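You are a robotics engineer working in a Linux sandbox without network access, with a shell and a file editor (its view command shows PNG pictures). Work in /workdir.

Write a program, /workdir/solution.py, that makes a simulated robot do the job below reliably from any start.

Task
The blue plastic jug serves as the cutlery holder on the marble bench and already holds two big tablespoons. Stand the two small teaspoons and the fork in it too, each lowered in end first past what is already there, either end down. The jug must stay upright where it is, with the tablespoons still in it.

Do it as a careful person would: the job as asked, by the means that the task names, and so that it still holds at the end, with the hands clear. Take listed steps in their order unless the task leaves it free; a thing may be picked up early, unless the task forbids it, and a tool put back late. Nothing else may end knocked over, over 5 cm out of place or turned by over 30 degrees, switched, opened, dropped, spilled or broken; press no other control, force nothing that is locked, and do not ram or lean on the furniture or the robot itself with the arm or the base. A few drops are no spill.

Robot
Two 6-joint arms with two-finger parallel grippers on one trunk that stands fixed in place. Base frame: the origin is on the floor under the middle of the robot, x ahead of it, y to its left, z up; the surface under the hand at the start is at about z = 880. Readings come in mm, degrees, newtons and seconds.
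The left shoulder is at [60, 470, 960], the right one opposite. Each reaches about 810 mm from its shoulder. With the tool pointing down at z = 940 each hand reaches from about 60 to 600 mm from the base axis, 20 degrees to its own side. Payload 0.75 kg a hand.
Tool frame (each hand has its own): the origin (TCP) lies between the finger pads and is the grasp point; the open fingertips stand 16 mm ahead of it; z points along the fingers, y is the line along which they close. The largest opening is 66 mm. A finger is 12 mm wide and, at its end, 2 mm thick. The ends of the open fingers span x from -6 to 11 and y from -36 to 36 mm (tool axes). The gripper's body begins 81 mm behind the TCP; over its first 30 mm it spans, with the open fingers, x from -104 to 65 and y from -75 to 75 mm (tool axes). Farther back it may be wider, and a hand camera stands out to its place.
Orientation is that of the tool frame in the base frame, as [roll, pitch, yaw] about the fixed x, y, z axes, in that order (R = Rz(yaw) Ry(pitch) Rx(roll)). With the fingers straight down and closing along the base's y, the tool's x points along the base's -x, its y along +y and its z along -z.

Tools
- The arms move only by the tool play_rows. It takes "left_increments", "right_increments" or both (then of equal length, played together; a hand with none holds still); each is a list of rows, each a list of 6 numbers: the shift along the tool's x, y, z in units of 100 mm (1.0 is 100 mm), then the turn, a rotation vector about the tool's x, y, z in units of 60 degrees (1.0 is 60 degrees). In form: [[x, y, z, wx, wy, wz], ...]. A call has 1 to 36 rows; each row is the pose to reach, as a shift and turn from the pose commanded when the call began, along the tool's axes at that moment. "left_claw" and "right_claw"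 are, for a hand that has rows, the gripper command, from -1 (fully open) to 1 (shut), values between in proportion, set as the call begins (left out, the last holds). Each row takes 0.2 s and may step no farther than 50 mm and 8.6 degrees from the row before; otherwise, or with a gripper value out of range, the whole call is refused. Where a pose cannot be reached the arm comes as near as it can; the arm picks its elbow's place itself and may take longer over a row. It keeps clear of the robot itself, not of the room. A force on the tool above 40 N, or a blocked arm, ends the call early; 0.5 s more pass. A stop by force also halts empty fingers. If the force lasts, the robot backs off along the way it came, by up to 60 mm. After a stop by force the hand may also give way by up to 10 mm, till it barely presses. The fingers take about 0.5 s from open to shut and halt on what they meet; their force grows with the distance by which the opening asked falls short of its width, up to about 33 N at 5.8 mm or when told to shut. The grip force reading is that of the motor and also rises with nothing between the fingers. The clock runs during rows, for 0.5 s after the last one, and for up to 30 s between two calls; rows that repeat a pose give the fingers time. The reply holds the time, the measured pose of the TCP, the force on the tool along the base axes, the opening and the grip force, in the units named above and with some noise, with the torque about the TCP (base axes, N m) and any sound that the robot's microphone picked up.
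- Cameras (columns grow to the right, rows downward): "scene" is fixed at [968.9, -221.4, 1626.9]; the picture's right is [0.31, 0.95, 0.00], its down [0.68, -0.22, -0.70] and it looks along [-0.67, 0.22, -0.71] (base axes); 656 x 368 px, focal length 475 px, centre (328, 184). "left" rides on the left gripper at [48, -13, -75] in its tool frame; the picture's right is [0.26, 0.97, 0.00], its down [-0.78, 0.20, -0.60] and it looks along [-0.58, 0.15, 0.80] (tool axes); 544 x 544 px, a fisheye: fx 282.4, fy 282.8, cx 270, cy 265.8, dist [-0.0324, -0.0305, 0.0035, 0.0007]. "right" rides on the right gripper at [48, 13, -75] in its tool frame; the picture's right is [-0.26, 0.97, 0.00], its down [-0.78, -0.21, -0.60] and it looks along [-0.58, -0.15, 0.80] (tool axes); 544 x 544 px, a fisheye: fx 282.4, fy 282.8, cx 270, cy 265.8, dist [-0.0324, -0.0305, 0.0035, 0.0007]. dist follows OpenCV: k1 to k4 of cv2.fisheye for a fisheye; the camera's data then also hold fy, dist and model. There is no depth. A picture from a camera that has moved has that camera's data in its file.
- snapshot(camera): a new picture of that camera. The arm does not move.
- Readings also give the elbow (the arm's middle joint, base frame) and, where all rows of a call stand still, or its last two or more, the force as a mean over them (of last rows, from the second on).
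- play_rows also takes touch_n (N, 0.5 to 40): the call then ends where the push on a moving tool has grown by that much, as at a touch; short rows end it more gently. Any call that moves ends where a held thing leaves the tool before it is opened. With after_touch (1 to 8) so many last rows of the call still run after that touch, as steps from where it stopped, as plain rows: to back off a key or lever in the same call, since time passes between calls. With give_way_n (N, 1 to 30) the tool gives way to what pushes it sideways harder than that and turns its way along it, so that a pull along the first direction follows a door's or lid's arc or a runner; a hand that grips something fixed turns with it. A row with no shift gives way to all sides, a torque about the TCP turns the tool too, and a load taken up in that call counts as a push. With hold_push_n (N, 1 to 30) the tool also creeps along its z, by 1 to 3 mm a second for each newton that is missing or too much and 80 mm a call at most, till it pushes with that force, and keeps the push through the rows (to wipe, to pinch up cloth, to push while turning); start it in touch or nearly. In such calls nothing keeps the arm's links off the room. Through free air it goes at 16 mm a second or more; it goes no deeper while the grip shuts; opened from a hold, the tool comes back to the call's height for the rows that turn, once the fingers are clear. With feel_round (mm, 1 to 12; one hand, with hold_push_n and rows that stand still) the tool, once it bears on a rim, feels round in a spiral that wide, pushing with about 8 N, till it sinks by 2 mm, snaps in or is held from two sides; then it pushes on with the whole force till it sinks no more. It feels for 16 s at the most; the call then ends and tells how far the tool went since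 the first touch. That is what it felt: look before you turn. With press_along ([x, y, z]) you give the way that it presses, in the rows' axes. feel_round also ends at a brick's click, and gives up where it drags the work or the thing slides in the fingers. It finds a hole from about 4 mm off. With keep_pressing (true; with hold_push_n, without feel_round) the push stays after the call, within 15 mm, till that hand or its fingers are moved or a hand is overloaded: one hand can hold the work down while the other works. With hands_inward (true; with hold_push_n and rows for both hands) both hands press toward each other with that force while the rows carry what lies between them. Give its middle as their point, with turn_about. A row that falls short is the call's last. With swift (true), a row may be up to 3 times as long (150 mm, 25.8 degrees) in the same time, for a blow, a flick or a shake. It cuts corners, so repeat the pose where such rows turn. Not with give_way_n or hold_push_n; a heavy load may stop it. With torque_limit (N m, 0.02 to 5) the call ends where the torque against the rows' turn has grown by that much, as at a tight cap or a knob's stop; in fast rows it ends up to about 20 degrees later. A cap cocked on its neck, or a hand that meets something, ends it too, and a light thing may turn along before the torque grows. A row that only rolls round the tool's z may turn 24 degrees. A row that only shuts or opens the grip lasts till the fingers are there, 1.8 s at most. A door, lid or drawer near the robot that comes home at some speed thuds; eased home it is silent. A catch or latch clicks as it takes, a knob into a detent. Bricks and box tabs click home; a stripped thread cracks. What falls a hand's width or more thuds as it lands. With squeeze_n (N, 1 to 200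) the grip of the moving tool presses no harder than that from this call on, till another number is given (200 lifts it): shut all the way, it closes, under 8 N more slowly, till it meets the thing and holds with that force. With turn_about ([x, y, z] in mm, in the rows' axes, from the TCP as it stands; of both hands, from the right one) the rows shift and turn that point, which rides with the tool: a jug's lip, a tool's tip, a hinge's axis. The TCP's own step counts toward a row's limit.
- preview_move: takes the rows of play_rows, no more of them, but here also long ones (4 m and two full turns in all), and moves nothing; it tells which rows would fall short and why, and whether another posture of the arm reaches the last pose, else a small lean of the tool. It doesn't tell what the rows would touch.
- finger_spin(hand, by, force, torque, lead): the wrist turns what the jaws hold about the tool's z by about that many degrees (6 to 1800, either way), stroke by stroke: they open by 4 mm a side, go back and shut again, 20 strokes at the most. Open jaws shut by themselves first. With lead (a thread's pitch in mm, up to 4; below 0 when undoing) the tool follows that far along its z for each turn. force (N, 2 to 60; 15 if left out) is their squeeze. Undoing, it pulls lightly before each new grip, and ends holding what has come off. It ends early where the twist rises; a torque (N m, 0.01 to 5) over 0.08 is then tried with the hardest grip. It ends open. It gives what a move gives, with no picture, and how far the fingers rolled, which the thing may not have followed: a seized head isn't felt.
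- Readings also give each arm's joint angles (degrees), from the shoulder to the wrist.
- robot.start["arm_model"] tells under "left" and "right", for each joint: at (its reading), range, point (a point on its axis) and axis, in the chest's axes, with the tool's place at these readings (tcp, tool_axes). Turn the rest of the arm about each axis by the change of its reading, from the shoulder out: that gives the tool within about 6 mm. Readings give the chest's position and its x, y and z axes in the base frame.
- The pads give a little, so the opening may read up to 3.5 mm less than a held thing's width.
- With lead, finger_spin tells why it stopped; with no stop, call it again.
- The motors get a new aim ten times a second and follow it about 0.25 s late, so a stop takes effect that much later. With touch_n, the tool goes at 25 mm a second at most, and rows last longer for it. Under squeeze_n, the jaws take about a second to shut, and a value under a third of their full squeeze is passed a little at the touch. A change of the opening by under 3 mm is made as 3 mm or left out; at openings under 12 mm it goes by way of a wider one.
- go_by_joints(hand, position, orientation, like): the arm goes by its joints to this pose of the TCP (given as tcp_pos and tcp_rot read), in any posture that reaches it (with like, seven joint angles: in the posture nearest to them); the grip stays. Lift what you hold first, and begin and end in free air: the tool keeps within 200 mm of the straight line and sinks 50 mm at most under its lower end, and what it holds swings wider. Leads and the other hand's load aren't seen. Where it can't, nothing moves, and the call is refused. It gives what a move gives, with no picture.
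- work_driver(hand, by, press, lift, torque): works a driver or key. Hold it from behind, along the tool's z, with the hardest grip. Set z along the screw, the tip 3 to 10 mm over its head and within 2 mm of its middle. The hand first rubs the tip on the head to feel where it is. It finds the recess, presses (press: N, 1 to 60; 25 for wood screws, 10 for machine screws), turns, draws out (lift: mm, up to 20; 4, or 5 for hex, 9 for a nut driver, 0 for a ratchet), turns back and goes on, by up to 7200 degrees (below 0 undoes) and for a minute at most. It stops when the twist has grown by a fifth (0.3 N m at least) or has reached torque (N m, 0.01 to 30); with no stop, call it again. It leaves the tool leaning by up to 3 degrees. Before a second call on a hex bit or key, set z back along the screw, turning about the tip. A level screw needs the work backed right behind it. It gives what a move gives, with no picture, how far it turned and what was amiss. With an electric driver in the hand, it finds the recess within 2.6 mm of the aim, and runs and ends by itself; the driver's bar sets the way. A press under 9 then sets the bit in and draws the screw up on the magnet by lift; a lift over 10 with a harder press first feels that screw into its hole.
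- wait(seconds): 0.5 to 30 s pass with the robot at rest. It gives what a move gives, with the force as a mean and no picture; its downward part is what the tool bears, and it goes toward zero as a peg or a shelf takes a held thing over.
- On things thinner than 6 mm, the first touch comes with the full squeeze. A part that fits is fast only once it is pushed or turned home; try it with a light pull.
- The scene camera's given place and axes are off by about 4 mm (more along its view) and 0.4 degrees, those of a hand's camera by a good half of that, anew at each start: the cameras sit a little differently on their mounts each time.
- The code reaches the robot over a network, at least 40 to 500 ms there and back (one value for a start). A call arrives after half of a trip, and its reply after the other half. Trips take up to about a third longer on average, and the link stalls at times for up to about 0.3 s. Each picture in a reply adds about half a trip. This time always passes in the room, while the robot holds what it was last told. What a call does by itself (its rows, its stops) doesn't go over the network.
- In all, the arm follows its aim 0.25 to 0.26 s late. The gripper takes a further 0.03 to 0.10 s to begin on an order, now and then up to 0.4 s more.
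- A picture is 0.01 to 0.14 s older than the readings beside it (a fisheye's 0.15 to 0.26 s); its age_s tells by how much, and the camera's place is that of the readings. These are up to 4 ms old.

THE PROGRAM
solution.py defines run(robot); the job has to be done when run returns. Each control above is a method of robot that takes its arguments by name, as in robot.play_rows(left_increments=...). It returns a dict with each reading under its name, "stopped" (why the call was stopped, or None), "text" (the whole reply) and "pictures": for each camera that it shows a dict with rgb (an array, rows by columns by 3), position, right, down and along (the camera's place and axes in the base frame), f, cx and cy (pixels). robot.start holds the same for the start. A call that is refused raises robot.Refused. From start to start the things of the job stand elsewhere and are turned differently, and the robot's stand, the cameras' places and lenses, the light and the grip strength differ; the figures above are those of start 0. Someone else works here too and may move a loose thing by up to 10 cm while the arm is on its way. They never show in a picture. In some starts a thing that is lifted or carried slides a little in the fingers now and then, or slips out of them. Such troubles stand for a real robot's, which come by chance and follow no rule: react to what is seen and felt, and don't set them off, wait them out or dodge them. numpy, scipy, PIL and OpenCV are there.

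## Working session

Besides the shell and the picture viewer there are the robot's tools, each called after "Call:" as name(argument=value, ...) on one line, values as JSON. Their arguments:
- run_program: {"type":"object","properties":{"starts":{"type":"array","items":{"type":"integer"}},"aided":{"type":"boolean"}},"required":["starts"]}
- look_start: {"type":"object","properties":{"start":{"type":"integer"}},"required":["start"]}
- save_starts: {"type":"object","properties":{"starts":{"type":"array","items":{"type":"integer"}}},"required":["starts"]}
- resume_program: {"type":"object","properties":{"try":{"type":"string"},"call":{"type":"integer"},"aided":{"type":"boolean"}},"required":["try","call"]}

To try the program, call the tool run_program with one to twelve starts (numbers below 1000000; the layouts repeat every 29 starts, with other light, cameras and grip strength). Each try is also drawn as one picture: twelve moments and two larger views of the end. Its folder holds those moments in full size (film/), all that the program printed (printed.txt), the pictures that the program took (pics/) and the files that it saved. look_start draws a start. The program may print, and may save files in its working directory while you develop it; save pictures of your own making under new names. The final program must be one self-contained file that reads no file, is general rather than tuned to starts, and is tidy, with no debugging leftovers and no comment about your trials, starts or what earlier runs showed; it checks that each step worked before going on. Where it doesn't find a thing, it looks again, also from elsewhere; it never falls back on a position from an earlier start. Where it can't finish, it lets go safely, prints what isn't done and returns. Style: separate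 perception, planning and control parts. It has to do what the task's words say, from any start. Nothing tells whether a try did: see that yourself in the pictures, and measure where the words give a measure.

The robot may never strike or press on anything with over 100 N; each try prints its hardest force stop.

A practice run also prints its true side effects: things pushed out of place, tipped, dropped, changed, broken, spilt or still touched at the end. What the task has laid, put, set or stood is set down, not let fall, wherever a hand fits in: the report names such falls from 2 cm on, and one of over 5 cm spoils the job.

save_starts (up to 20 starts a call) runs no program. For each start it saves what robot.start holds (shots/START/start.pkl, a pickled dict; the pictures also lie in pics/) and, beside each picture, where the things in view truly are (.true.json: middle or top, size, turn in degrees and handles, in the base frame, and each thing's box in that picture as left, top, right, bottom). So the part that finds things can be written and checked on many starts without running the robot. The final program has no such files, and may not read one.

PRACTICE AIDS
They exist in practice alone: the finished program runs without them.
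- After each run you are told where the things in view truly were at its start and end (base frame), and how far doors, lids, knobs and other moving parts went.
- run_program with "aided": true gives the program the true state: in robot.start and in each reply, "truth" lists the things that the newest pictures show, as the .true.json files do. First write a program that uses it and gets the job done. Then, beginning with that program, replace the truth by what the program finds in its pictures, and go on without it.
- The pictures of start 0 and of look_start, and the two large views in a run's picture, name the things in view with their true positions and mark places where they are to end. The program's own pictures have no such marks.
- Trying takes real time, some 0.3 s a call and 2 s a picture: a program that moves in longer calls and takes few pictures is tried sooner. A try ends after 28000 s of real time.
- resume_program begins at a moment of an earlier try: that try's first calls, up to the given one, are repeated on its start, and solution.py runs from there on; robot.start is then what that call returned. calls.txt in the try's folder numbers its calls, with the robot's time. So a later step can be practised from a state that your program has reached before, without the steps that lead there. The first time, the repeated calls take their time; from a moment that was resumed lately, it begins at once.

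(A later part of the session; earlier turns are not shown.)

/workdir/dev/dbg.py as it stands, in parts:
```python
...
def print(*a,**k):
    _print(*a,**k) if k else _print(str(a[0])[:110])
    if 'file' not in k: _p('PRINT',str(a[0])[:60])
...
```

```bash
cd /workdir; cat src/f_arm.py src/h_grasp.py
```

```text
# ----------------------------------------------------------------------------------------------
# Planning
# ----------------------------------------------------------------------------------------------

FULL_OPENING = 66.0
GRASP_OPENING = 36.0
ROLLED_OPENING = 16.0
RELEASE_OPENING = 17.0
END_GRIPS = {"teaspoon": 19.0, "fork": 42.0}
LOOK_HEIGHTS = (100.0, 45.0)
LOOK_SLANTS = (0.0, 170.0)
CAMERA_FROM_TIP = np.array([44.0, 0.0, -91.0])
ENTRY_HEIGHT = 150.0
CHECKED_HEIGHTS = (2.0, 15.0, 30.0, 50.0, 75.0, 110.0, ENTRY_HEIGHT)
DRIFT_HEIGHT = 45.0
DESCENT_STOPS = (ENTRY_HEIGHT, 110.0, 75.0, DRIFT_HEIGHT, 26.0)
LAST_LEAN = 3.0
LAST_LIFT = 3.0
MIN_WRIST_BEND = 8.0
STRETCHED_ELBOW = 56.0
FINGERTIP_BALLS = 16

# How a piece may stand when it is let go: its foot's distance from the jug's axis, how far the foot drifts
# inward on the last stretch down, its lean toward the wall, how far short of the floor it stops, and a cost.
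# A teaspoon with its foot near the wall would slide along it; the drift takes the foot round the tablespoons'
# bowls to nearer the middle.  It stops short only where the hand does not fit in any deeper.
STANCES = {"teaspoon": [(14, 0, 12, 0, 0.6), (18, 0, 11.5, 0, 0.0), (19, 5, 9, 0, 0.2), (21, 0, 10.5, 0, 0.5),
                        (21, 4, 8.5, 0, 0.6), (21, 8, 7, 0, 0.8), (24, 6, 6.5, 0, 3.0),
                        (18, 0, 11.5, 10, 4.0), (21, 0, 10.5, 10, 4.5), (21, 6, 8, 10, 4.5)],
           "fork": [(13, 0, 11.5, 0, 0.3), (17, 0, 10, 0, 0.0), (22, 0, 8, 0, 0.2), (26, 0, 7, 0, 0.5),
                    (22, 0, 6, 0, 1.2)]}

# How far the fingers may be turned from pointing at the nearest wall.  The fork is held above the rim, so the
# hand may also come to it from outside.
SPINS = {"teaspoon": (-40, -25, -12, 0, 12, 25, 40), "fork": (-40, -20, 0, 20, 40, 140, 160, 180, 200, 220)}

# Weight, wanted gap and needed gap for the fingertips, the rest of the hand and the piece.  The models of the
# things are a little too large, so where nothing else will do a gap may fall short by that allowance.
MODEL_ALLOWANCE = 6.0
WALL_MARGINS = ((4, 9, 2), (4, 15, 4), (4, 8, 1))
CUTLERY_MARGINS = ((2, 5, -3), (4, 14, -2), (8, 7, -7))


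class Kinematics:
    """One arm's geometry.  Joint vectors leave out the idle third reading and may be stacks."""

    def __init__(self, start, hand):
        model = start["arm_model"][hand]
        points = np.array([*model["point"], model["tcp"]]) + start["chest position"]
        self.shoulder = points[1]
        self.sense = np.sign(model["axis"][0][2])
        self.limits = np.delete(np.array(model["range"], float), 2, axis=0)
        self.limits[4, 0] = MIN_WRIST_BEND
        links = np.diff(points[[1, 3, 5, -1]], axis=0)
        self.lengths = np.linalg.norm(links, axis=1)
        upper_arm = rot_z(-self.sense * model["at"][0]) @ links[0]
        self.crook = np.degrees(np.arctan2(upper_arm[0], upper_arm[2])) - model["at"][1]

    def chain(self, joints):
        """Elbow, wrist and the tool's pose."""
        q = np.moveaxis(joints, -1, 0)
        base = rot_z(self.sense * q[0])
        forearm = base @ rot_y(q[1] + q[2])
        axes = forearm @ rot_z(self.sense * q[3]) @ rot_y(q[4]) @ rot_z(self.sense * q[5])
        elbow = self.shoulder + (base @ rot_y(q[1] + self.crook))[..., 2] * self.lengths[0]
        wrist = elbow + forearm[..., 2] * self.lengths[1]
        return elbow, wrist, Pose(wrist + axes[..., 2] * self.lengths[2], axes)

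    def pose(self, joints):
        return self.chain(joints)[2]

    def solve(self, pose):
        """Joints for a pose with the elbow up and the wrist bent forward; NaN where out of reach."""
        upper, fore, hand = self.lengths
        wrist = pose.position - pose.axes[..., 2] * hand - self.shoulder
        cosine = (np.sum(wrist ** 2, axis=-1) - upper ** 2 - fore ** 2) / (2 * upper * fore)
        elbow = np.arccos(np.where(np.abs(cosine) <= 1, cosine, np.nan))
        pitch = (np.arctan2(np.hypot(wrist[..., 0], wrist[..., 1]), wrist[..., 2])
                 - np.arctan2(fore * np.sin(elbow), upper + fore * cosine))
        base, pitch, elbow = heading_of(wrist), np.degrees(pitch), np.degrees(elbow)
        rest = transposed(rot_z(base) @ rot_y(pitch + elbow)) @ pose.axes
        return np.stack([self.sense * base, pitch - self.crook, elbow + self.crook,
                         self.sense * heading_of(rest[..., 2]),
                         np.degrees(np.arccos(np.clip(rest[..., 2, 2], -1, 1))),
                         self.sense * heading_of(rest[..., 2, :] * [-1, 1, 1])], -1)

    def slack(self, joints):
        """Degrees to the nearest joint limit, the stretched elbow or the straight wrist."""
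        room = np.minimum(joints - self.limits[:, 0], self.limits[:, 1] - joints).min(axis=-1)
        return np.nan_to_num(np.minimum(room, joints[..., 2] - self.crook - 8.0), nan=-180.0)

    def line(self, start, goal, step):
        """Joints along the straight way between two poses."""
        swing = turn_vector(goal.axes @ start.axes.T)
        count = max(np.linalg.norm(goal.position - start.position) / step, np.linalg.norm(swing) / 4.0)
        share = np.linspace(0, 1, int(count) + 2)[1:, None]
        return self.solve(Pose(start.position + share * (goal.position - start.position),
                               turn(share * swing) @ start.axes))


def box_balls(low, high, radius):
    """Balls (centre, radius) that fill a box."""
    spans = [np.linspace(a + radius, b - radius, int(np.ceil((b - a) / (1.8 * radius) - 0.15)))
             for a, b in zip(low, high)]
    centres = np.column_stack(combinations(*spans))
    return np.c_[centres, np.full(len(centres), radius * 1.15)]


@lru_cache
def gripper_balls(camera_side, opening):
    """The gripper as balls in tool axes, the fingertips first."""
    balls = []
    for z, side in product((14, 8, 1, -7, -16, -26, -37, -49, -62, -72), (-1, 1)):
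        edges = finger_corners(np.array([z]), opening, side).reshape(2, 2, 3)
        radius = max(abs(edges[0, 1, 1] - edges[0, 0, 1]) / 2, 2.0)
        balls.extend(np.c_[edges.mean(axis=1) + [[radius, 0, 0], [-radius, 0, 0]], [1.15 * radius] * 2])
    return np.concatenate([balls, box_balls((-24, -75, -111), (24, 75, -81), 14),
                           box_balls((-110, -21, -143), (-56, 21, -97), 12),
                           box_balls((-60, -21, -115), (-24, 21, -86), 10),
                           box_balls((28, 13 * camera_side - 11, -112), (65, 13 * camera_side + 11, -75), 9),
                           [(0, 0, -130, 42), (-40, 0, -135, 28), (0, 0, -165, 42), (0, 0, -200, 48)]])


@dataclass
class Hold:
    """A piece in the fingers: its handle's end and its axes, the first toward the head, in tool axes."""
    grasp: "Grasp"
    end: np.ndarray
    axes: np.ndarray

    @property
    def shape(self):
        return self.grasp.shape

    def at(self, from_handle_end):
        return self.end + np.asarray(from_handle_end, float)[..., None] * self.axes[:, 0]

    @property
    def foot(self):
        """The end that goes into the jug first."""
        return self.at(self.shape.solid_length)

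    def pivoted(self, pitch, yaw=0.0):
        """The hold once the piece has turned about the pinch."""
        pinch, swing = self.at(self.grasp.from_end), rot_y(pitch) @ rot_x(yaw)
        return Hold(self.grasp, pinch + swing @ (self.end - pinch), swing @ self.axes)

    def place(self, pose, piece_points):
        return pose.place(self.end + piece_points @ self.axes.T)

    def balls(self):
        """The piece as small balls round its outline."""
        outline = self.shape.points[::4] + [self.shape.length / 2, 0, 0]
        outline[:, 0] = np.minimum(outline[:, 0], self.shape.solid_length - 3)
        outline[:, 1] -= np.clip(outline[:, 1], -3, 3)
        return np.c_[self.end + outline @ self.axes.T, np.full(len(outline), 3.0)]


@dataclass
class Body:
    """An arm with its gripper at some opening and perhaps a piece in it."""
    kinematics: Kinematics
    camera: np.ndarray
    opening: float = FULL_OPENING
    hold: Hold = None

    def balls(self, joints):
        """Centres and radii of the balls that make up the hand, what it holds and the forearm."""
        elbow, wrist, pose = self.kinematics.chain(joints)
        hand = gripper_balls(np.sign(self.camera[1]), round(self.opening))
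        if self.hold is not None:
            hand = np.r_[hand, self.hold.balls()]
        forearm = wrist[..., None, :] + np.linspace(0, 1, 6)[:, None] * (elbow - wrist)[..., None, :]
        return np.concatenate([pose.place(hand[:, :3]), forearm], axis=-2), np.r_[hand[:, 3], [45.0] * 6]

    def gaps(self, joints, distance):
        """Each ball's gap to the things that a distance function describes."""
        centres, radii = self.balls(np.nan_to_num(joints))
        return distance(centres) - radii

    def clearance(self, joints, distance):
        return self.gaps(joints, distance).min(axis=-1)


def plan_bench_look(body, room, start, target, slant=0.0):
    """A look down on a place of the bench, from about `slant` to one side, that the jug does not hide."""
    side, out, height = combinations(np.arange(0, 360, 45), (60, 120, 170), (235, 280))
    eyes = target + np.r_[[235 * UP, 280 * UP], toward(side) * out[:, None] + np.outer(height, UP)]
    costs = ((level_distance(eyes, target) - slant) / 120) ** 2 + (eyes[:, 2] - BENCH_Z - 235) / 150
    if room.jug is not None:
        rays = target + np.linspace(0.1, 0.8, 15)[:, None, None] * (eyes - target)
        costs += 3 * shortfall(room.jug.distance(rays).min(axis=0), 50, -5)
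    return plan_look(body, room, start, target, eyes, costs, (8.0, 18.0))


def plan_jug_look(body, room, start, sideways_cost, travel_cost=1 / 150):
    """A look into the jug; the cost given is that of a camera 70 mm off its axis."""
    side, out, height = combinations(np.arange(0, 360, 30), (15, 45, 75, 110, 150), (180, 210, 240, 275))
    eyes = room.jug.rim + toward(side) * out[:, None] + np.outer(height, UP)
    costs = sideways_cost * (out / 70) ** 2 + (height - 180) / 250
    return plan_look(body, room, start, room.jug.rim, eyes, costs, (5.0,), travel_cost)


@dataclass(frozen=True)
class Grasp:
    """A pinch by the edges, so far from the handle's end, with the tool leaning along the piece.

    To spare the arm some reach the tool may come rolled about the piece.  Little of that is left at
    the bench, where the higher finger would pass over the thin handle.
    """
    shape: Shape
    from_end: float
    lean: float
    spin: float = 0.0
    roll: float = 0.0

    def pose(self, centre, heading, height=0.0, back=0.0):
        """The tool's pose for a piece that lies there, with the fingertips on the bench or so far up and back."""
        tip = np.array([4.0 + np.clip(0.4 * self.lean, -7, 7), 0.0, 16.0])
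        roll = self.roll * np.interp(height, [0, LOOK_HEIGHTS[0]], [0.25, 1])
        frame = rot_z(heading) @ rot_x(roll) @ rot_z(self.spin)
        at = centre + (self.from_end - self.shape.length / 2) * toward(heading) - PIECE_Z * UP
        return Pose.putting(tip, at + frame @ [-back, 0.0, height], frame @ leaning_tool(0.0, self.lean))

    def look_pose(self, centre, heading, height):
        """A pose on the way there, set back so that the camera sees the piece's near end too."""
        tail = self.shape.length - self.from_end if self.spin else self.from_end
        camera = leaning_tool(0.0, self.lean) @ CAMERA_FROM_TIP
        back = tail + 15 + camera[0] + (height + camera[2]) * np.tan(np.radians(self.lean - 15))
        return self.pose(centre, heading, height, max(back, 0.0))

    def hold(self):
        pose = self.pose(np.array([self.shape.length / 2, 0.0, 0.0]), 0.0)
        return Hold(self, -pose.position @ pose.axes, pose.axes.T)


def end_grasps(shape):
    """Grasps on the wide part of the handle that leave the head sticking out ahead of the fingers."""
    return [Grasp(shape, END_GRIPS[shape.name], lean) for lean in (48.0, 43.0, 37.0)]


def middle_grasps(shape):
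    """Grasps for moving a piece about on the bench, each with a cost for being askew."""
    options = product((0.38, 0.5), (0, 15, -15, 30, -30, 42), (0, 180), (0, 16, -16, 30, -30))
    return [((lean / 35) ** 2 + (roll / 13) ** 2, Grasp(shape, share * shape.length, lean, spin, roll))
            for share, lean, spin, roll in options]


def grasp_costs(body, room, grasp, centres, headings, besides):
    """For pieces lying at the given places: the cost of reach, and a function for that of clearance."""
    pose = grasp.pose(centres, headings)
    way = [pose.shifted(-10 * UP), pose.shifted(45 * UP),
           *(grasp.look_pose(centres, headings, height) for height in LOOK_HEIGHTS[::-1])]
    joints = np.stack([body.kinematics.solve(stop) for stop in way], 1)
    costs = (shortfall(body.kinematics.slack(joints).min(axis=1), 16, 4) + stretch_cost(joints).max(axis=1)
             + shortfall(room.to_front_edge(pose.position), 30, 8)
             + forbid(~(largest_step(joints) < 45)))
    empty = replace(body, opening=GRASP_OPENING, hold=None)

    def clearance_costs(batch):
        low = body.kinematics.solve(pose[batch])
        stops = np.concatenate([low[:, None], joints[batch, 1:]], 1)
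        return (3 * shortfall(empty.clearance(stops, room.jug.distance).min(axis=1), 30, 5)
                + 4 * shortfall(empty.clearance(stops, room.clutter_distance).min(axis=1), 25, -20)
                + 2 * shortfall(empty.clearance(low, partial(room.pieces_distance, besides=besides)), 15, 0))

    return costs, clearance_costs


def grasp_cost(body, room, grasp, piece):
    best = cheapest(*grasp_costs(body, room, grasp, piece.centre[None], np.array([piece.heading]), piece))
    return best[0] if best else np.inf


def free_spots(room, shape, besides):
    """Centres, headings and costs of places where a piece could be laid down."""
    x, y, headings = combinations(*(np.arange(low, high, 30) for low, high in zip(*WORK_AREA)),
                                  np.arange(0, 360, 15))
    centres = np.c_[x, y, np.full(len(x), BENCH_Z + PIECE_Z)]
    spines = centres[:, None] + np.linspace(-0.5, 0.5, 5)[:, None] * shape.length * toward(headings)[:, None]
    gaps = np.min([room.things_distance(spines), room.pieces_distance(spines, besides),
                   room.to_front_edge(spines)], axis=(0, 2))
    costs = shortfall(gaps, 70, 35) + forbid(room.grid.read(room.votes, spines).min(axis=1) < 0.3)
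    if room.jug is not None:
        costs += forbid(level_distance(centres, room.jug.foot) < JUG_HANDLE_REACH)
    free = np.isfinite(costs)
    return centres[free], headings[free], costs[free]


def plan_spot(room, piece, laying, taking, spent):
    """Cost and place of the best free spot near a piece, for the (body, grasp) pairs that lay and take it.

    It must differ from the spent spots, and should stay in reach if the piece lands a little farther off.
    """
    centres, headings, costs = free_spots(room, piece.shape, piece)
    if not len(costs):
        return None
    costs = costs + level_distance(centres, piece.centre) / 300 + np.abs(wrap(headings - piece.heading)) / 360
    for spot in spent:
        costs += forbid((level_distance(centres, spot.centre) < 40) & (np.abs(wrap(headings - spot.heading)) < 20))
    parts = [grasp_costs(body, room, grasp, centres, headings, piece) for body, grasp in (laying, taking)]
    body, grasp = taking
    farther = centres + 20 * toward(heading_of(centres - body.kinematics.shoulder))
    costs += np.minimum(grasp_costs(body, room, grasp, farther, headings, piece)[0], 4.0)
    best = cheapest(costs + 2 * sum(reach for reach, _ in parts),
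                    lambda batch: sum(check(batch) for _, check in parts))
    return best and (best[0], Piece(piece.shape, centres[best[1]], headings[best[1]]))


def way_out(pose):
    """Where open fingers go to leave a piece in the jug: up, since going back would drag its handle along."""
    return pose.shifted(65 * UP - 12 * pose.axes[..., 2])


@dataclass
class Placing:
    """How a held piece goes into the jug; the fields may be stacks.

    Its foot comes down to a place over the jug's foot, on a slope at the last.  The tool ends with the
    given axes; higher up it is swung from them, which spares the arm some reach.  Once let go, the
    piece tips along a heading until it meets the wall on some side.
    """
    foot: np.ndarray
    slope: np.ndarray
    axes: np.ndarray
    swing: np.ndarray
    heading: float
    side: float
    cost: float

    def __getitem__(self, index):
        return Placing(*(field[index] for field in vars(self).values()))

    def pose(self, hold, jug_foot, above):
        above = np.asarray(above, float)[..., None]
        foot = jug_foot + self.foot + above * UP + np.minimum(above, DRIFT_HEIGHT) * self.slope
        swing = np.interp(above, [50, ENTRY_HEIGHT], [0, 1]) * self.swing
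        return Pose.putting(hold.foot, foot, turn(swing) @ self.axes)

    def joints(self, body, rim, above, twist=np.zeros(3)):
        """Joints for these heights, making up for as much of the tool's twist as the arm can."""
        pose = self.pose(body.hold, rim - JUG_HEIGHT * UP, above)
        ways = [body.kinematics.solve(pose.untwisted(share * twist)) for share in (1.0, 0.5, 0.0)]
        return max(ways, key=lambda joints: min(body.kinematics.slack(joints).min(), 0.0))

    def resting(self, shape, side):
        """Points along the piece once its top has tipped against the wall on that side."""
        rise = min(shape.solid_length, JUG_HEIGHT)
        run = (JUG_RIM_RADIUS - 5) * toward(side) - self.foot * [1, 1, 0] + rise * UP
        along = np.linspace(0, shape.solid_length, 60)[:, None] * run / np.linalg.norm(run)
        return np.concatenate([self.foot + along[:count] + across * toward(side + 90)
                               for across, count in ((0, 60), (-9, 16), (9, 16))])


def all_placings(jug, hold):
    """Every stance at every spin all round the jug.  A spoon tips straight outward, a fork over its row of tines."""
    stances = np.array(STANCES[hold.shape.name])
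    foot_side, stance, spin = combinations(np.arange(0, 360, 10), range(len(stances)), SPINS[hold.shape.name])
    radius, drift, lean, short, costs = stances[stance.astype(int)].T
    askew = wrap(2 * spin) / 2
    outward, heading = toward(foot_side), foot_side + askew * (hold.shape is FORK)
    side = heading - np.degrees(np.arcsin(radius / JUG_RIM_RADIUS * np.sin(np.radians(heading - foot_side))))
    axes = turn(toward(heading + 90) * lean[:, None]) @ rot_z(foot_side + spin + 180) @ rot_y(90) @ hold.axes.T
    costs = (costs + (askew / 45) ** 2 + (spin > 90) + jug.side_costs(foot_side, radius + drift / 2)
             + 10 * shortfall(jug.cutlery_distance(jug.rim + (JUG_RIM_RADIUS - 8) * toward(side)), 30, -5))
    options = Placing(outward * radius[:, None] + np.outer(JUG_FLOOR + short, UP),
                      outward * drift[:, None] / DRIFT_HEIGHT, axes, np.zeros_like(outward), heading, side, costs)
    return options[np.isfinite(costs)]


def placing_options(kinematics, jug, hold):
    """Placings that the arm can reach, each with the swing that suits it best, and their costs so far."""
    options = all_placings(jug, hold)
    options = options[kinematics.slack(kinematics.solve(options.pose(hold, jug.foot, 0))) > 0]
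    back, around = combinations((0, 16, 30), (-30, 0, 30))
    swings = np.outer(back, toward(heading_of(jug.foot - kinematics.shoulder) - 90)) + np.outer(around, UP)
    costs = []
    for swing in swings:
        swung = replace(options, swing=swing)
        joints = np.stack([kinematics.solve(swung.pose(hold, jug.foot, above)) for above in CHECKED_HEIGHTS], 1)
        costs.append(shortfall(kinematics.slack(joints).min(axis=1), 14, 3) + forbid(~(largest_step(joints) < 35))
                     + stretch_cost(joints).max(axis=1) + np.sum((swing / [40, 40, 60]) ** 2))
    no_way_out = kinematics.slack(kinematics.solve(way_out(options.pose(hold, jug.foot, 0)))) < 0
    return replace(options, swing=swings[np.argmin(costs, axis=0)], cost=options.cost + np.min(costs, 0) + no_way_out)


def plan_placing(body, room, hold):
    """The best way to lower the piece, leaning so that its top will tip to a free wall; None if there is none."""
    jug, options = room.jug, placing_options(body.kinematics, room.jug, hold)
    empty, piece = replace(body, opening=RELEASE_OPENING, hold=None), hold.balls()

    def clearance_costs(batch):
        poses = [options[batch].pose(hold, jug.foot, above) for above in CHECKED_HEIGHTS[:-1]]
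        joints = np.stack([body.kinematics.solve(pose) for pose in (*poses, way_out(poses[0]))], 1)
        hand, radii = empty.balls(joints)
        load = np.stack([pose.place(piece[:, :3]) for pose in poses], 1)
        total = 4 * shortfall(empty.clearance(joints[:, 0], room.clutter_distance), 20, -20)
        for distance, margins in ((jug.wall_distance, WALL_MARGINS), (jug.cutlery_distance, CUTLERY_MARGINS)):
            gaps = (distance(hand) - radii).min(axis=1)
            parts = gaps[:, :FINGERTIP_BALLS], gaps[:, FINGERTIP_BALLS:], distance(load).min(axis=1) - piece[:, 3]
            for part, (weight, wanted, needed) in zip(parts, margins):
                gap = part.min(axis=1)
                total += weight * shortfall(np.maximum(gap, needed), wanted, needed)
                total += 80 * shortfall(gap, needed, needed - MODEL_ALLOWANCE)
        return total

    costs = full_costs(options.cost, clearance_costs)
    found = np.isfinite(costs)
    if not found.any():
        return None
    options = replace(options, cost=costs)[found]
    leaving_room = 0.0
    if hold.shape is TEASPOON and not jug.added:
        leaving_room = np.min(options.cost + 1.5 * crowding(options.side - options.side[:, None]), axis=1)
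    return options[np.argmin(options.cost + leaving_room)]


@dataclass
class Move:
    """What to do next with a piece: take it this way, and lay it on a spot or, with none, put it in the jug."""
    cost: float
    hand: str
    grasp: Grasp
    spot: Piece = None


def approach(hand, grasp):
    """What grasps have in common if they see a piece from much the same side."""
    return hand, grasp.from_end, grasp.spin


def plan_move(bodies, room, piece, spent, failures):
    """The best move for a piece, or None, given the spots tried for it and a count of failed approaches."""

    def taking_cost(hand, grasp):
        return grasp_cost(bodies[hand], room, grasp, piece) + 2.0 * failures[approach(hand, grasp)] ** 2

    restaging_cost = 3.0 * (1 + len(spent))
    placings = {(hand, grasp): plan_placing(body, room, grasp.hold())
                for hand, body in bodies.items() for grasp in end_grasps(piece.shape)}
    placings = {key: placing.cost for key, placing in placings.items() if placing}
    moves = [Move(cost + taking_cost(*key), *key) for key, cost in placings.items()]
    if placings and min(move.cost for move in moves) > min(placings.values()) + restaging_cost:
        finals = {approach(*key): key for key in sorted(placings, key=placings.get, reverse=True)}
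        for hand, body in bodies.items():
            takes = [(cost + taking_cost(hand, grasp), grasp) for cost, grasp in middle_grasps(piece.shape)]
            takes = [take for take in sorted(takes, key=lambda take: take[0])[:5] if np.isfinite(take[0])]
            for (cost, grasp), final in product(takes, finals.values()):
                if spot := plan_spot(room, piece, (body, grasp), (bodies[final[0]], final[1]), [piece, *spent]):
                    moves.append(Move(cost + spot[0] + placings[final] + restaging_cost, hand, grasp, spot[1]))
    return min((move for move in moves if np.isfinite(move.cost)), key=lambda move: move.cost, default=None)
```

```bash
cd /workdir; cat src/m_control.py src/g_route.py; sed -n 240,256p runs/052_start205/calls.txt | cut -c1-220
```

```text
# ----------------------------------------------------------------------------------------------
# Control
# ----------------------------------------------------------------------------------------------

JOINT_GRAIN = 0.12
NARROWEST_HANDLE = 2.5
WIDEST_HANDLE = 13.0
MAX_RESUMES = 5


class Setback(Exception):
    """A step did not work; the job can go on from a fresh look."""


class ForceStop(Setback):
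    """The arm was stopped because it read too great a force."""


class Arm:
    """Moves one arm along joint paths, aiming ahead of each joint by the lag that its friction causes."""

    def __init__(self, robot, hand):
        self.robot, self.hand, self.reading = robot, hand, robot.start
        self.kinematics = Kinematics(robot.start, hand)
        camera = (robot.start["pictures"][hand]["position"] - self.pose.position) @ self.pose.axes
        self.body = Body(self.kinematics, camera)
        self.rest_joints = self.kinematics.solve(Pose(self.kinematics.shoulder + [230, 0, 200], leaning_tool(0, 0)))
        self.aim = self.joints
        self.lag = np.outer([-1, 1], [0.3, 0.95, 0.6, 0.3, 0.35, 0.3])

    @property
    def pose(self):
        axes = Rotation.from_euler("xyz", self.reading[self.hand + "_tcp_rot"], degrees=True).as_matrix()
        return Pose(np.array(self.reading[self.hand + "_tcp_pos"], float), axes)

    @property
    def joints(self):
        return np.delete(np.array(self.reading[self.hand + "_joint angles"], float), 2)

    @property
    def width(self):
        return self.reading[self.hand + "_gripper_width"]

    def look(self):
        return View(self.robot.snapshot(camera=self.hand)["pictures"][self.hand], self.pose, self.width)

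    def reset_aim(self):
        """Make the commanded pose known again by commanding the one that the arm has."""
        self.aim = self.joints
        pose = self.kinematics.pose(self.aim)
        try:
            self.reading = self.robot.go_by_joints(
                hand=self.hand, position=pose.position.tolist(),
                orientation=Rotation.from_matrix(pose.axes).as_euler("xyz", degrees=True).tolist(),
                like=list(self.reading[self.hand + "_joint angles"]))
        except self.robot.Refused:
            self.aim = self.joints

    def rear_up(self):
        """Lift the hand from wherever it starts by leaning the whole arm back."""
        self.follow(joint_path(self.kinematics, [self.joints, self.joints - [0, 12, 0, 0, 0, 0]], 30.0), free=False)
        self.reset_aim()

    def follow(self, path, free=True):
        """Play a joint path; in free air, what is left of the error corrects the lag."""
        start, stretch, aims = self.joints, np.zeros(6), []
        ahead = self.aim - start
        for joints, step in zip(path, np.diff(np.vstack([start, path]), axis=0)):
            stretch = np.where(step * stretch < 0, step, stretch + step)
            ahead = np.where(np.abs(stretch) > JOINT_GRAIN, np.where(stretch > 0, self.lag[1], self.lag[0]), ahead)
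            aims.append(joints + ahead)
        self._play(np.array(aims + aims[-1:]))
        fell_short = (path[-1] - self.joints) * stretch > 0
        went_one_way = np.isclose(stretch, path[-1] - start) & (np.abs(self.joints - start) > JOINT_GRAIN)
        telling = (np.abs(stretch) > 1.5) | (np.abs(stretch) > JOINT_GRAIN) & (fell_short | went_one_way)
        for joint in np.flatnonzero(telling & free):
            self.lag[int(stretch[joint] > 0), joint] = np.clip((self.aim - self.joints)[joint], -2.5, 2.5)

    def _play(self, aims):
        """Command these postures in turn.  A stretched arm that its own friction has stopped carries on."""
        if not (self.kinematics.slack(aims) > -MIN_WRIST_BEND + 1).all():
            raise Setback(f"the {self.hand} arm cannot reach that far")
        for _ in range(MAX_RESUMES):
            try:
                return self._play_as_rows(aims)
            except ForceStop:
                if self.joints[2] > STRETCHED_ELBOW:
                    raise
                aims = aims[np.abs(aims - self.joints).max(axis=1).argmin():]
        return self._play_as_rows(aims)

    def _play_as_rows(self, aims):
        aims = within_row_limits(self.kinematics, np.vstack([self.aim, aims]))
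        while len(aims):
            start, poses = self.kinematics.pose(self.aim), self.kinematics.pose(aims[:36])
            swings = turn_vector(start.axes.T @ poses.axes)
            count = np.argmax(np.r_[np.linalg.norm(swings, axis=1), 180] > 120)
            rows = np.c_[(poses.position - start.position) @ start.axes / 100, swings / 60][:count]
            self.aim, aims = aims[count - 1], aims[count:]
            self._send(rows.tolist())

    def _send(self, rows, **more):
        try:
            self.reading = self.robot.play_rows(**{self.hand + "_increments": rows}, **more)
            trouble = self.reading["stopped"] or next((key for key in self.reading if "out of reach" in key), None)
        except self.robot.Refused as refusal:
            trouble = str(refusal)
        if trouble:
            self.reset_aim()
            if "left the tool" in trouble:
                self.body.hold = None
            raise (ForceStop if "force" in trouble else Setback)(f"the {self.hand} arm stopped: {trouble}")

    def go(self, goal, room):
        corners = plan_route(self.body, room, self.joints, goal)
        if corners is None:
            raise Setback(f"there is no clear way for the {self.hand} arm")
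        self.follow(joint_path(self.kinematics, corners, 32.0 if self.body.hold is None else 24.0))

    def slide(self, pose, step=12.0, free=True):
        """Move the tool straight to a pose."""
        self.follow(self.kinematics.line(self.kinematics.pose(self.joints), pose, step), free)

    def come_down(self, pose):
        """Bring the tool to just above a pose, with every joint already sliding the way that leads down."""
        self.slide(pose.shifted(32 * UP), 8.0)
        for height in (22.0, 14.0):
            if self.pose.position[2] > pose.position[2] + height + 2.0:
                self.slide(pose.shifted(height * UP), 8.0)

    def touch_down(self, pose, give=14.0, push=7.0, up=UP):
        """Lower the tool step by step until something holds it back, then take most of the push off.

        The joints stick and slip, so only a lag beyond those that the tool has lately made up counts,
        and only once the upward force reads as much as `push`.  Tells whether a touch was felt.
        """
        def height():
            return self.pose.position[2] - pose.position[2]

        def aim_at(goal):
            self._play(np.array([self.kinematics.solve(pose.shifted(goal * up)) + lead] * 2))

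        lead = self.aim - self.kinematics.solve(pose.shifted(height() * up))
        lag, free_lag = 0.0, 4.5
        for goal in np.arange(height() - 2.0, -give, -2.0):
            try:
                aim_at(goal)
            except ForceStop:
                return True
            earlier, lag = lag, height() - goal
            if lag < earlier + 0.8:
                free_lag = max(free_lag - 1.2, earlier, lag)
            elif lag > free_lag + 3.3 and self.reading[self.hand + "_ft_force"][2] > push:
                aim_at(goal + lag - free_lag - 1.0)
                return True
        return False

    def follow_within_reach(self, path):
        if count := np.argmin(np.r_[self.kinematics.slack(path) > -2, False]):
            self.follow(path[:count], free=False)

    def lean_over(self, heading, lift):
        """Lean a held piece a little farther along a heading; the lift eases it off what it bears on."""
        pose, foot = self.kinematics.pose(self.joints), self.body.hold.foot
        leaning = Pose.putting(foot, pose.place(foot[None])[0] + lift * UP,
                               turn(LAST_LEAN * toward(heading + 90)) @ pose.axes)
        self.follow_within_reach(self.kinematics.line(pose, leaning, 2.0))
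        self.creep_to(leaning.position[2])

    def creep_to(self, height):
        """Shift the aim up or down in small steps until the tool is about that high."""
        for _ in range(6):
            short = height - self.kinematics.pose(self.joints).position[2]
            aim = self.kinematics.solve(self.kinematics.pose(self.aim).shifted(np.clip(short, -2.5, 2.5) * UP))
            if abs(short) < 2.5 or self.kinematics.slack(aim) < 0:
                return
            self._play(np.array([aim] * 2))

    def withdraw(self):
        self.follow_within_reach(self.kinematics.line(self.pose, way_out(self.pose), 7.0))

    def grip(self, opening, rows=4):
        self._send([[0.0] * 6] * rows, **{self.hand + "_claw": 1 - 2 * opening / FULL_OPENING})
        self.body.opening = opening or self.width

    def pinch(self, hold):
        self.grip(0.0, rows=6)
        self.body.hold = hold

    def let_go(self, opening=RELEASE_OPENING):
        self.grip(opening, rows=5)
        self.body.hold = None

    def holds(self):
        """Whether the fingers are shut on something as wide as a handle."""
        return self.body.hold is not None and NARROWEST_HANDLE < self.width < WIDEST_HANDLE

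    def check_hold(self):
        if not self.holds():
            raise Setback(f"the {self.hand} hand holds no handle")


def joint_path(kinematics, corners, step):
    """Joint vectors along straight legs in joint space, `step` mm or a few degrees apart."""
    path = []
    for start, goal in zip(corners, corners[1:]):
        trace = kinematics.pose(np.linspace(start, goal, 33))
        shift = np.linalg.norm(np.diff(trace.position, axis=0), axis=1).max()
        swing = np.linalg.norm(turn_vector(trace.axes[1:] @ transposed(trace.axes[:-1])), axis=1).max()
        count = 32 * max(shift / step, swing / 5.0, np.abs(goal - start).max() / 32 / 7.0)
        path.extend(np.linspace(start, goal, int(count) + 2)[1:] if count > 0.01 else [])
    return np.array(path or [corners[-1]])


def within_row_limits(kinematics, path):
    """The path from its second posture on, with steps that are too long for one row divided up."""
    poses = kinematics.pose(path)
    shift = np.linalg.norm(np.diff(poses.position, axis=0), axis=1)
    swing = np.linalg.norm(turn_vector(poses.axes[1:] @ transposed(poses.axes[:-1])), axis=1)
    parts = np.maximum(shift / 42.0, swing / 7.5).astype(int) + 1
    return np.concatenate([np.linspace(a, b, count + 1)[1:] for a, b, count in zip(path, path[1:], parts)])


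def carrying_cost(body, room, joints):
    """What it costs to hold a piece high, or where it could bounce off the bench if it slipped."""
    if body.hold is None:
        return 0.0
    load = body.kinematics.pose(joints).place(body.hold.at([body.hold.shape.length / 2]))[..., 0, :]
    height = load[..., 2] - BENCH_Z
    return np.nan_to_num(height / 250 + (np.maximum(45 + 0.3 * height - room.to_front_edge(load), 0) / 40) ** 2)


def plan_route(body, room, start, goal):
    """Corners of a clear way between two postures that keeps a load over the bench, or None."""
    kinematics = body.kinematics

    def raised(joints):
        pose = kinematics.pose(joints)
        options = np.r_[kinematics.solve(pose.shifted(np.outer([50, 110, 180], UP))),
                        joints - np.outer([12, 26], [0, 1, 0, 0, 0, 0])]
        return [joints, *options[kinematics.slack(options) > 1]]

    def leg(a, b):
        joints = np.linspace(a, b, int(np.abs(b - a).max() / 3) + 3)
        pose = kinematics.pose(joints)
        gap = body.clearance(joints, room.distance)
        trouble = (np.maximum(45 - gap, 0) / 8) ** 2 + stretch_cost(joints) + carrying_cost(body, room, joints)
        length = np.linalg.norm(np.diff(pose.position, axis=0), axis=1).sum() + np.abs(b - a).max()
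        return np.array([length * (1 + trouble.mean()), gap.min()])

    least = min(15.0, *(body.clearance(np.array([start, goal]), room.distance) - 4))
    firsts, lasts = [(a, leg(start, a)) for a in raised(start)], [(b, leg(b, goal)) for b in raised(goal)]
    routes = []
    for (a, first), (b, last) in product(firsts, lasts):
        costs, gaps = np.transpose([first, leg(a, b), last])
        if gaps.min() >= least:
            routes.append((costs.sum(), [start, a, b, goal]))
    return min(routes, key=lambda route: route[0])[1] if routes else None


def full_costs(costs, check):
    """Costs with the part that `check` works out, for the options that may turn out best; the rest are endless."""
    order = np.argsort(costs)
    order = order[np.isfinite(costs[order])]
    total = np.full(len(costs), np.inf)
    for first in range(0, len(order), 100):
        batch = order[first:first + 100]
        if costs[batch[0]] > total.min():
            break
        total[batch] = costs[batch] + check(batch)
    return total


def cheapest(costs, check):
    """Cost and index of the best option, or None; `check` gives the part that is dear to work out."""
    total = full_costs(costs, check)
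    return (total.min(), total.argmin()) if np.isfinite(total).any() else None


def forbid(condition):
    return np.where(condition, np.inf, 0.0)


def largest_step(joints):
    """For each of a stack of joint paths, the most that a joint turns in one step."""
    return np.abs(np.diff(joints, axis=1)).max(axis=(1, 2))


def shortfall(value, wanted, needed):
    """Cost that is 0 from the wanted value on, grows to 1 at the needed one and is endless below."""
    return (np.maximum(wanted - value, 0) / (wanted - needed)) ** 2 + forbid(~(value >= needed))


def stretch_cost(joints):
    """What it costs to straighten the elbow; there the joints' friction reads as a large force."""
    return np.maximum((STRETCHED_ELBOW - np.nan_to_num(joints[..., 2])) / 14, 0) ** 3


def plan_look(body, room, start, target, eyes, eye_costs, aim_angles, travel_cost=1 / 150):
    """Cost and joints of the best posture to view a target from one of the given camera places.

    The aim angle is how far from the tool's z, toward the fingers, the target is to show.  With a
    piece in the fingers it is also to show off to the side, where the piece does not hide it.
    """
    eye, heading, aim = combinations(range(len(eyes)), np.arange(0, 360, 15), aim_angles)
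    eye = eye.astype(int)
    sight = (target - eyes) / np.linalg.norm(target - eyes, axis=1, keepdims=True)
    tilt = np.cross(-UP, sight)
    tilt *= np.degrees(1 / np.sinc(np.arccos(np.clip(-sight[:, 2:], -1, 1)) / np.pi))
    aside = 0.0 if body.hold is None else 15.0 * np.sign(body.camera[1])
    axes = turn(tilt)[eye] @ leaning_tool(heading, 0.0) @ rot_x(aside) @ rot_y(aim)
    joints = body.kinematics.solve(Pose.putting(body.camera, eyes[eye], axes))
    costs = (np.asarray(eye_costs)[eye] + shortfall(body.kinematics.slack(joints), 20, 4) + stretch_cost(joints)
             + carrying_cost(body, room, joints) + np.nan_to_num(np.abs(joints - start).max(axis=1)) * travel_cost)
    best = cheapest(costs, lambda batch: 2 * shortfall(body.clearance(joints[batch], room.distance), 45, 18))
    return best and (best[0], joints[best[1]])
240 395.6 s play_rows
241 397.3 s play_rows
242 398.3 s play_rows
243 399.4 s play_rows
244 400.5 s play_rows
245 401.6 s play_rows
246 402.7 s play_rows
247 404.5 s play_rows
248 407.7 s play_rows
249 413.4 s play_rows
250 418.7 s play_rows
251 423.6 s play_rows
252 423.7 s snapshot
253 428.8 s play_rows
254 428.9 s snapshot
```

```bash
cd /workdir; ls runs | tail -20; sed -n 222,262p runs/052_start205/calls.txt; cat runs/052_start205/printed.txt; ls runs/052_start205 runs/052_start205/pics | tail -50
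```

```text
047_start185
047_start187
048_start174
049_start100
049_start145
049_start31
049_start44
049_start52
050_start44
051_start200
052_start201
052_start202
052_start203
052_start204
052_start205
052_start206
052_start207
052_start208
052_start209
054_start209
222 372.7 s play_rows
223 376.2 s play_rows
224 376.4 s snapshot
225 380.1 s play_rows
226 380.2 s snapshot
227 380.6 s snapshot
228 383.0 s play_rows
229 383.2 s snapshot
230 385.2 s play_rows
231 385.4 s snapshot
232 387.2 s play_rows
233 387.4 s snapshot
234 389.1 s play_rows
235 390.2 s play_rows
236 391.3 s play_rows
237 392.3 s play_rows
238 393.4 s play_rows
239 394.5 s play_rows
240 395.6 s play_rows
241 397.3 s play_rows
242 398.3 s play_rows
243 399.4 s play_rows
244 400.5 s play_rows
245 401.6 s play_rows
246 402.7 s play_rows
247 404.5 s play_rows
248 407.7 s play_rows
249 413.4 s play_rows
250 418.7 s play_rows
251 423.6 s play_rows
252 423.7 s snapshot
253 428.8 s play_rows
254 428.9 s snapshot
A teaspoon stands in the jug.
A teaspoon stands in the jug.
A fork stands in the jug.
All three are in the jug.
129_left.json
129_left.png
131_left.json
131_left.png
137_left.json
137_left.png
139_left.json
139_left.png
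161_left.json
161_left.png
163_left.json
163_left.png
165_left.json
165_left.png
167_left.json
167_left.png
169_left.json
169_left.png
171_left.json
171_left.png
190_left.json
190_left.png
195_right.json
195_right.png
199_right.json
199_right.png
201_right.json
201_right.png
235_right.json
235_right.png
240_right.json
240_right.png
242_right.json
242_right.png
262_right.json
262_right.png
264_right.json
264_right.png
265_right.json
265_right.png
267_right.json
267_right.png
269_right.json
269_right.png
272_right.json
272_right.png
292_left.json
292_left.png
294_scene.json
294_scene.png
```

Call:
resume_program(try="052_start205", call=246, aided=true)

```text
start 205: the program ran to its end; ended at 403 s after 2 calls; force stops 0; side effects: fork is still touched; picture: runs/055_start205/film.png
truly, at the start (base frame, mm): teaspoon middle [336.0, 291.0, 883.0], turned -121.0 degrees; teaspoon middle [520.0, 314.0, 883.0], turned -155.0 degrees; fork middle [352.0, -281.0, 884.0], turned 141.0 degrees; tablespoon middle [445.0, 95.0, 964.0], turned 22.0 degrees; measuring jug middle [458.0, 94.0, 945.0], turned 100.0 degrees; tablespoon middle [452.0, 110.0, 971.0], turned 91.0 degrees; tea glass middle [577.0, 0.0, 924.0], turned 90.0 degrees; arak glass middle [577.0, 80.0, 921.0], turned 90.0 degrees; clay dish middle [597.0, -138.0, 899.0], turned 90.0 degrees; coffee cup middle [577.0, 180.0, 906.0], turned 90.0 degrees
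truly, at the end (base frame, mm): teaspoon middle [456.0, 33.0, 945.0], turned -9.0 degrees; teaspoon middle [495.0, 61.0, 945.0], turned 71.0 degrees; fork middle [425.0, 57.0, 1013.0], turned 131.0 degrees; measuring jug middle [458.0, 94.0, 945.0], turned 100.0 degrees; tablespoon middle [453.0, 97.0, 964.0], turned 19.0 degrees; tablespoon middle [459.0, 110.0, 970.0], turned 91.0 degrees; tea glass middle [577.0, 0.0, 924.0], turned 90.0 degrees; arak glass middle [577.0, 80.0, 921.0], turned 90.0 degrees; coffee cup middle [577.0, 180.0, 906.0], turned 90.0 degrees; clay dish middle [597.0, -138.0, 899.0], turned 90.0 degrees; walnut middle [737.0, -68.0, 900.0], turned 90.0 degrees; walnut middle [737.0, -120.0, 900.0], turned 110.0 degrees; walnut tray middle [737.0, -120.0, 888.0], turned -90.0 degrees; dough ball middle [670.0, 325.0, 909.0], turned 90.0 degrees; walnut middle [737.0, -172.0, 900.0], turned 130.0 degrees; coffee bean beaker middle [770.0, 199.0, 923.0], turned -90.0 degrees
truly, parts that move: left bowl cupboard door turns from 0 (shut) to 100 (open) degrees: 0 at the start, 0 to 0 on the way, 0 at the end
{'time_s': 402.7, 'right_tcp_pos': [410.9, 32.7, 1058.0], 'right_tcp_rot': [173.1, -60.1, 47.2], 'right_ft_force': [1.2, -0.9, -9.7], 'right_gripper_width': 8.7}
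right {'name': 'teaspoon', 'centre': [456.0, 33.0, 945.0], 'yaw': -9.0, 'tilt': 79, 'foot_top_z': [884.0, 1007.0]}
right {'name': 'teaspoon', 'centre': [495.0, 61.0, 945.0], 'yaw': 71.0, 'tilt': 75, 'foot_top_z': [883.0, 1006.0]}
right {'name': 'fork', 'centre': [425.0, 57.0, 1013.0], 'yaw': 131.0, 'tilt': 107, 'foot_top_z': [920.0, 1106.0]}
right {'name': 'tablespoon', 'centre': [453.0, 97.0, 964.0], 'yaw': 19.0, 'tilt': 117, 'foot_top_z': [883.0, 1044.0]}
right {'name': 'tablespoon', 'centre': [459.0, 110.0, 970.0], 'yaw': 91.0, 'tilt': 90, 'foot_top_z': [880.0, 1061.0]}
scene {'name': 'teaspoon', 'centre': [456.0, 33.0, 945.0], 'yaw': -9.0, 'tilt': 79, 'foot_top_z': [884.0, 1007.0]}
scene {'name': 'teaspoon', 'centre': [495.0, 61.0, 945.0], 'yaw': 71.0, 'tilt': 75, 'foot_top_z': [883.0, 1006.0]}
scene {'name': 'fork', 'centre': [425.0, 57.0, 1013.0], 'yaw': 131.0, 'tilt': 107, 'foot_top_z': [920.0, 1106.0]}
scene {'name': 'tablespoon', 'centre': [453.0, 97.0, 964.0], 'yaw': 19.0, 'tilt': 117, 'foot_top_z': [883.0, 1044.0]}
scene {'name': 'tablespoon', 'centre': [459.0, 110.0, 970.0], 'yaw': 91.0, 'tilt': 90, 'foot_top_z': [880.0, 1061.0]}
```

```bash
cd /workdir; cat > solution.py <<'E'
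def run(robot):
    r = robot.start
    print({k: r[k] for k in ("time_s", "right_tcp_pos", "right_tcp_rot", "right_ft_force", "right_gripper_width") if k in r})
    for cam in ("right",):
        for t in robot.snapshot(camera=cam)["truth"]:
            if t["name"] in ("fork", "jug", "teaspoon", "tablespoon"):
                print(cam, {k: v for k, v in t.items() if k != "size"})
E
```

```text
(no output)
```

Call:
resume_program(try="052_start205", call=234, aided=true)

```text
start 205: the program ran to its end; ended at 389 s after 1 calls; force stops 0; side effects: fork is still touched; picture: runs/056_start205/film.png
truly, at the start (base frame, mm): teaspoon middle [336.0, 291.0, 883.0], turned -121.0 degrees; teaspoon middle [520.0, 314.0, 883.0], turned -155.0 degrees; fork middle [352.0, -281.0, 884.0], turned 141.0 degrees; tablespoon middle [445.0, 95.0, 964.0], turned 22.0 degrees; measuring jug middle [458.0, 94.0, 945.0], turned 100.0 degrees; tablespoon middle [452.0, 110.0, 971.0], turned 91.0 degrees; tea glass middle [577.0, 0.0, 924.0], turned 90.0 degrees; arak glass middle [577.0, 80.0, 921.0], turned 90.0 degrees; clay dish middle [597.0, -138.0, 899.0], turned 90.0 degrees; coffee cup middle [577.0, 180.0, 906.0], turned 90.0 degrees
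truly, at the end (base frame, mm): teaspoon middle [456.0, 33.0, 945.0], turned -9.0 degrees; teaspoon middle [494.0, 61.0, 944.0], turned 70.0 degrees; fork middle [434.0, 60.0, 1014.0], turned 130.0 degrees; measuring jug middle [458.0, 94.0, 945.0], turned 100.0 degrees; tablespoon middle [452.0, 97.0, 963.0], turned 22.0 degrees; tablespoon middle [459.0, 110.0, 970.0], turned 91.0 degrees; tea glass middle [577.0, 0.0, 924.0], turned 90.0 degrees; arak glass middle [577.0, 80.0, 921.0], turned 90.0 degrees; coffee cup middle [577.0, 180.0, 906.0], turned 90.0 degrees; clay dish middle [597.0, -138.0, 899.0], turned 90.0 degrees; walnut middle [737.0, -68.0, 900.0], turned 90.0 degrees; walnut middle [737.0, -120.0, 900.0], turned 110.0 degrees; walnut tray middle [737.0, -120.0, 888.0], turned -90.0 degrees; dough ball middle [670.0, 325.0, 909.0], turned 90.0 degrees; coffee bean beaker middle [770.0, 199.0, 923.0], turned -90.0 degrees; walnut middle [737.0, -172.0, 900.0], turned 130.0 degrees
truly, parts that move: left bowl cupboard door turns from 0 (shut) to 100 (open) degrees: 0 at the start, 0 to 0 on the way, 0 at the end
{'time_s': 389.1, 'right_tcp_pos': [421.8, 37.4, 1060.4], 'right_tcp_rot': [174.2, -57.6, 45.3], 'right_ft_force': [4.3, 8.0, 10.8], 'right_gripper_width': 8.7}
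right {'name': 'teaspoon', 'centre': [456.0, 33.0, 945.0], 'yaw': -9.0, 'tilt': 79, 'foot_top_z': [884.0, 1007.0]}
right {'name': 'teaspoon', 'centre': [494.0, 61.0, 944.0], 'yaw': 70.0, 'tilt': 74, 'foot_top_z': [883.0, 1006.0]}
right {'name': 'fork', 'centre': [434.0, 60.0, 1014.0], 'yaw': 130.0, 'tilt': 104, 'foot_top_z': [920.0, 1108.0]}
right {'name': 'tablespoon', 'centre': [452.0, 97.0, 963.0], 'yaw': 22.0, 'tilt': 117, 'foot_top_z': [882.0, 1045.0]}
right {'name': 'tablespoon', 'centre': [459.0, 110.0, 970.0], 'yaw': 91.0, 'tilt': 90, 'foot_top_z': [880.0, 1061.0]}
```

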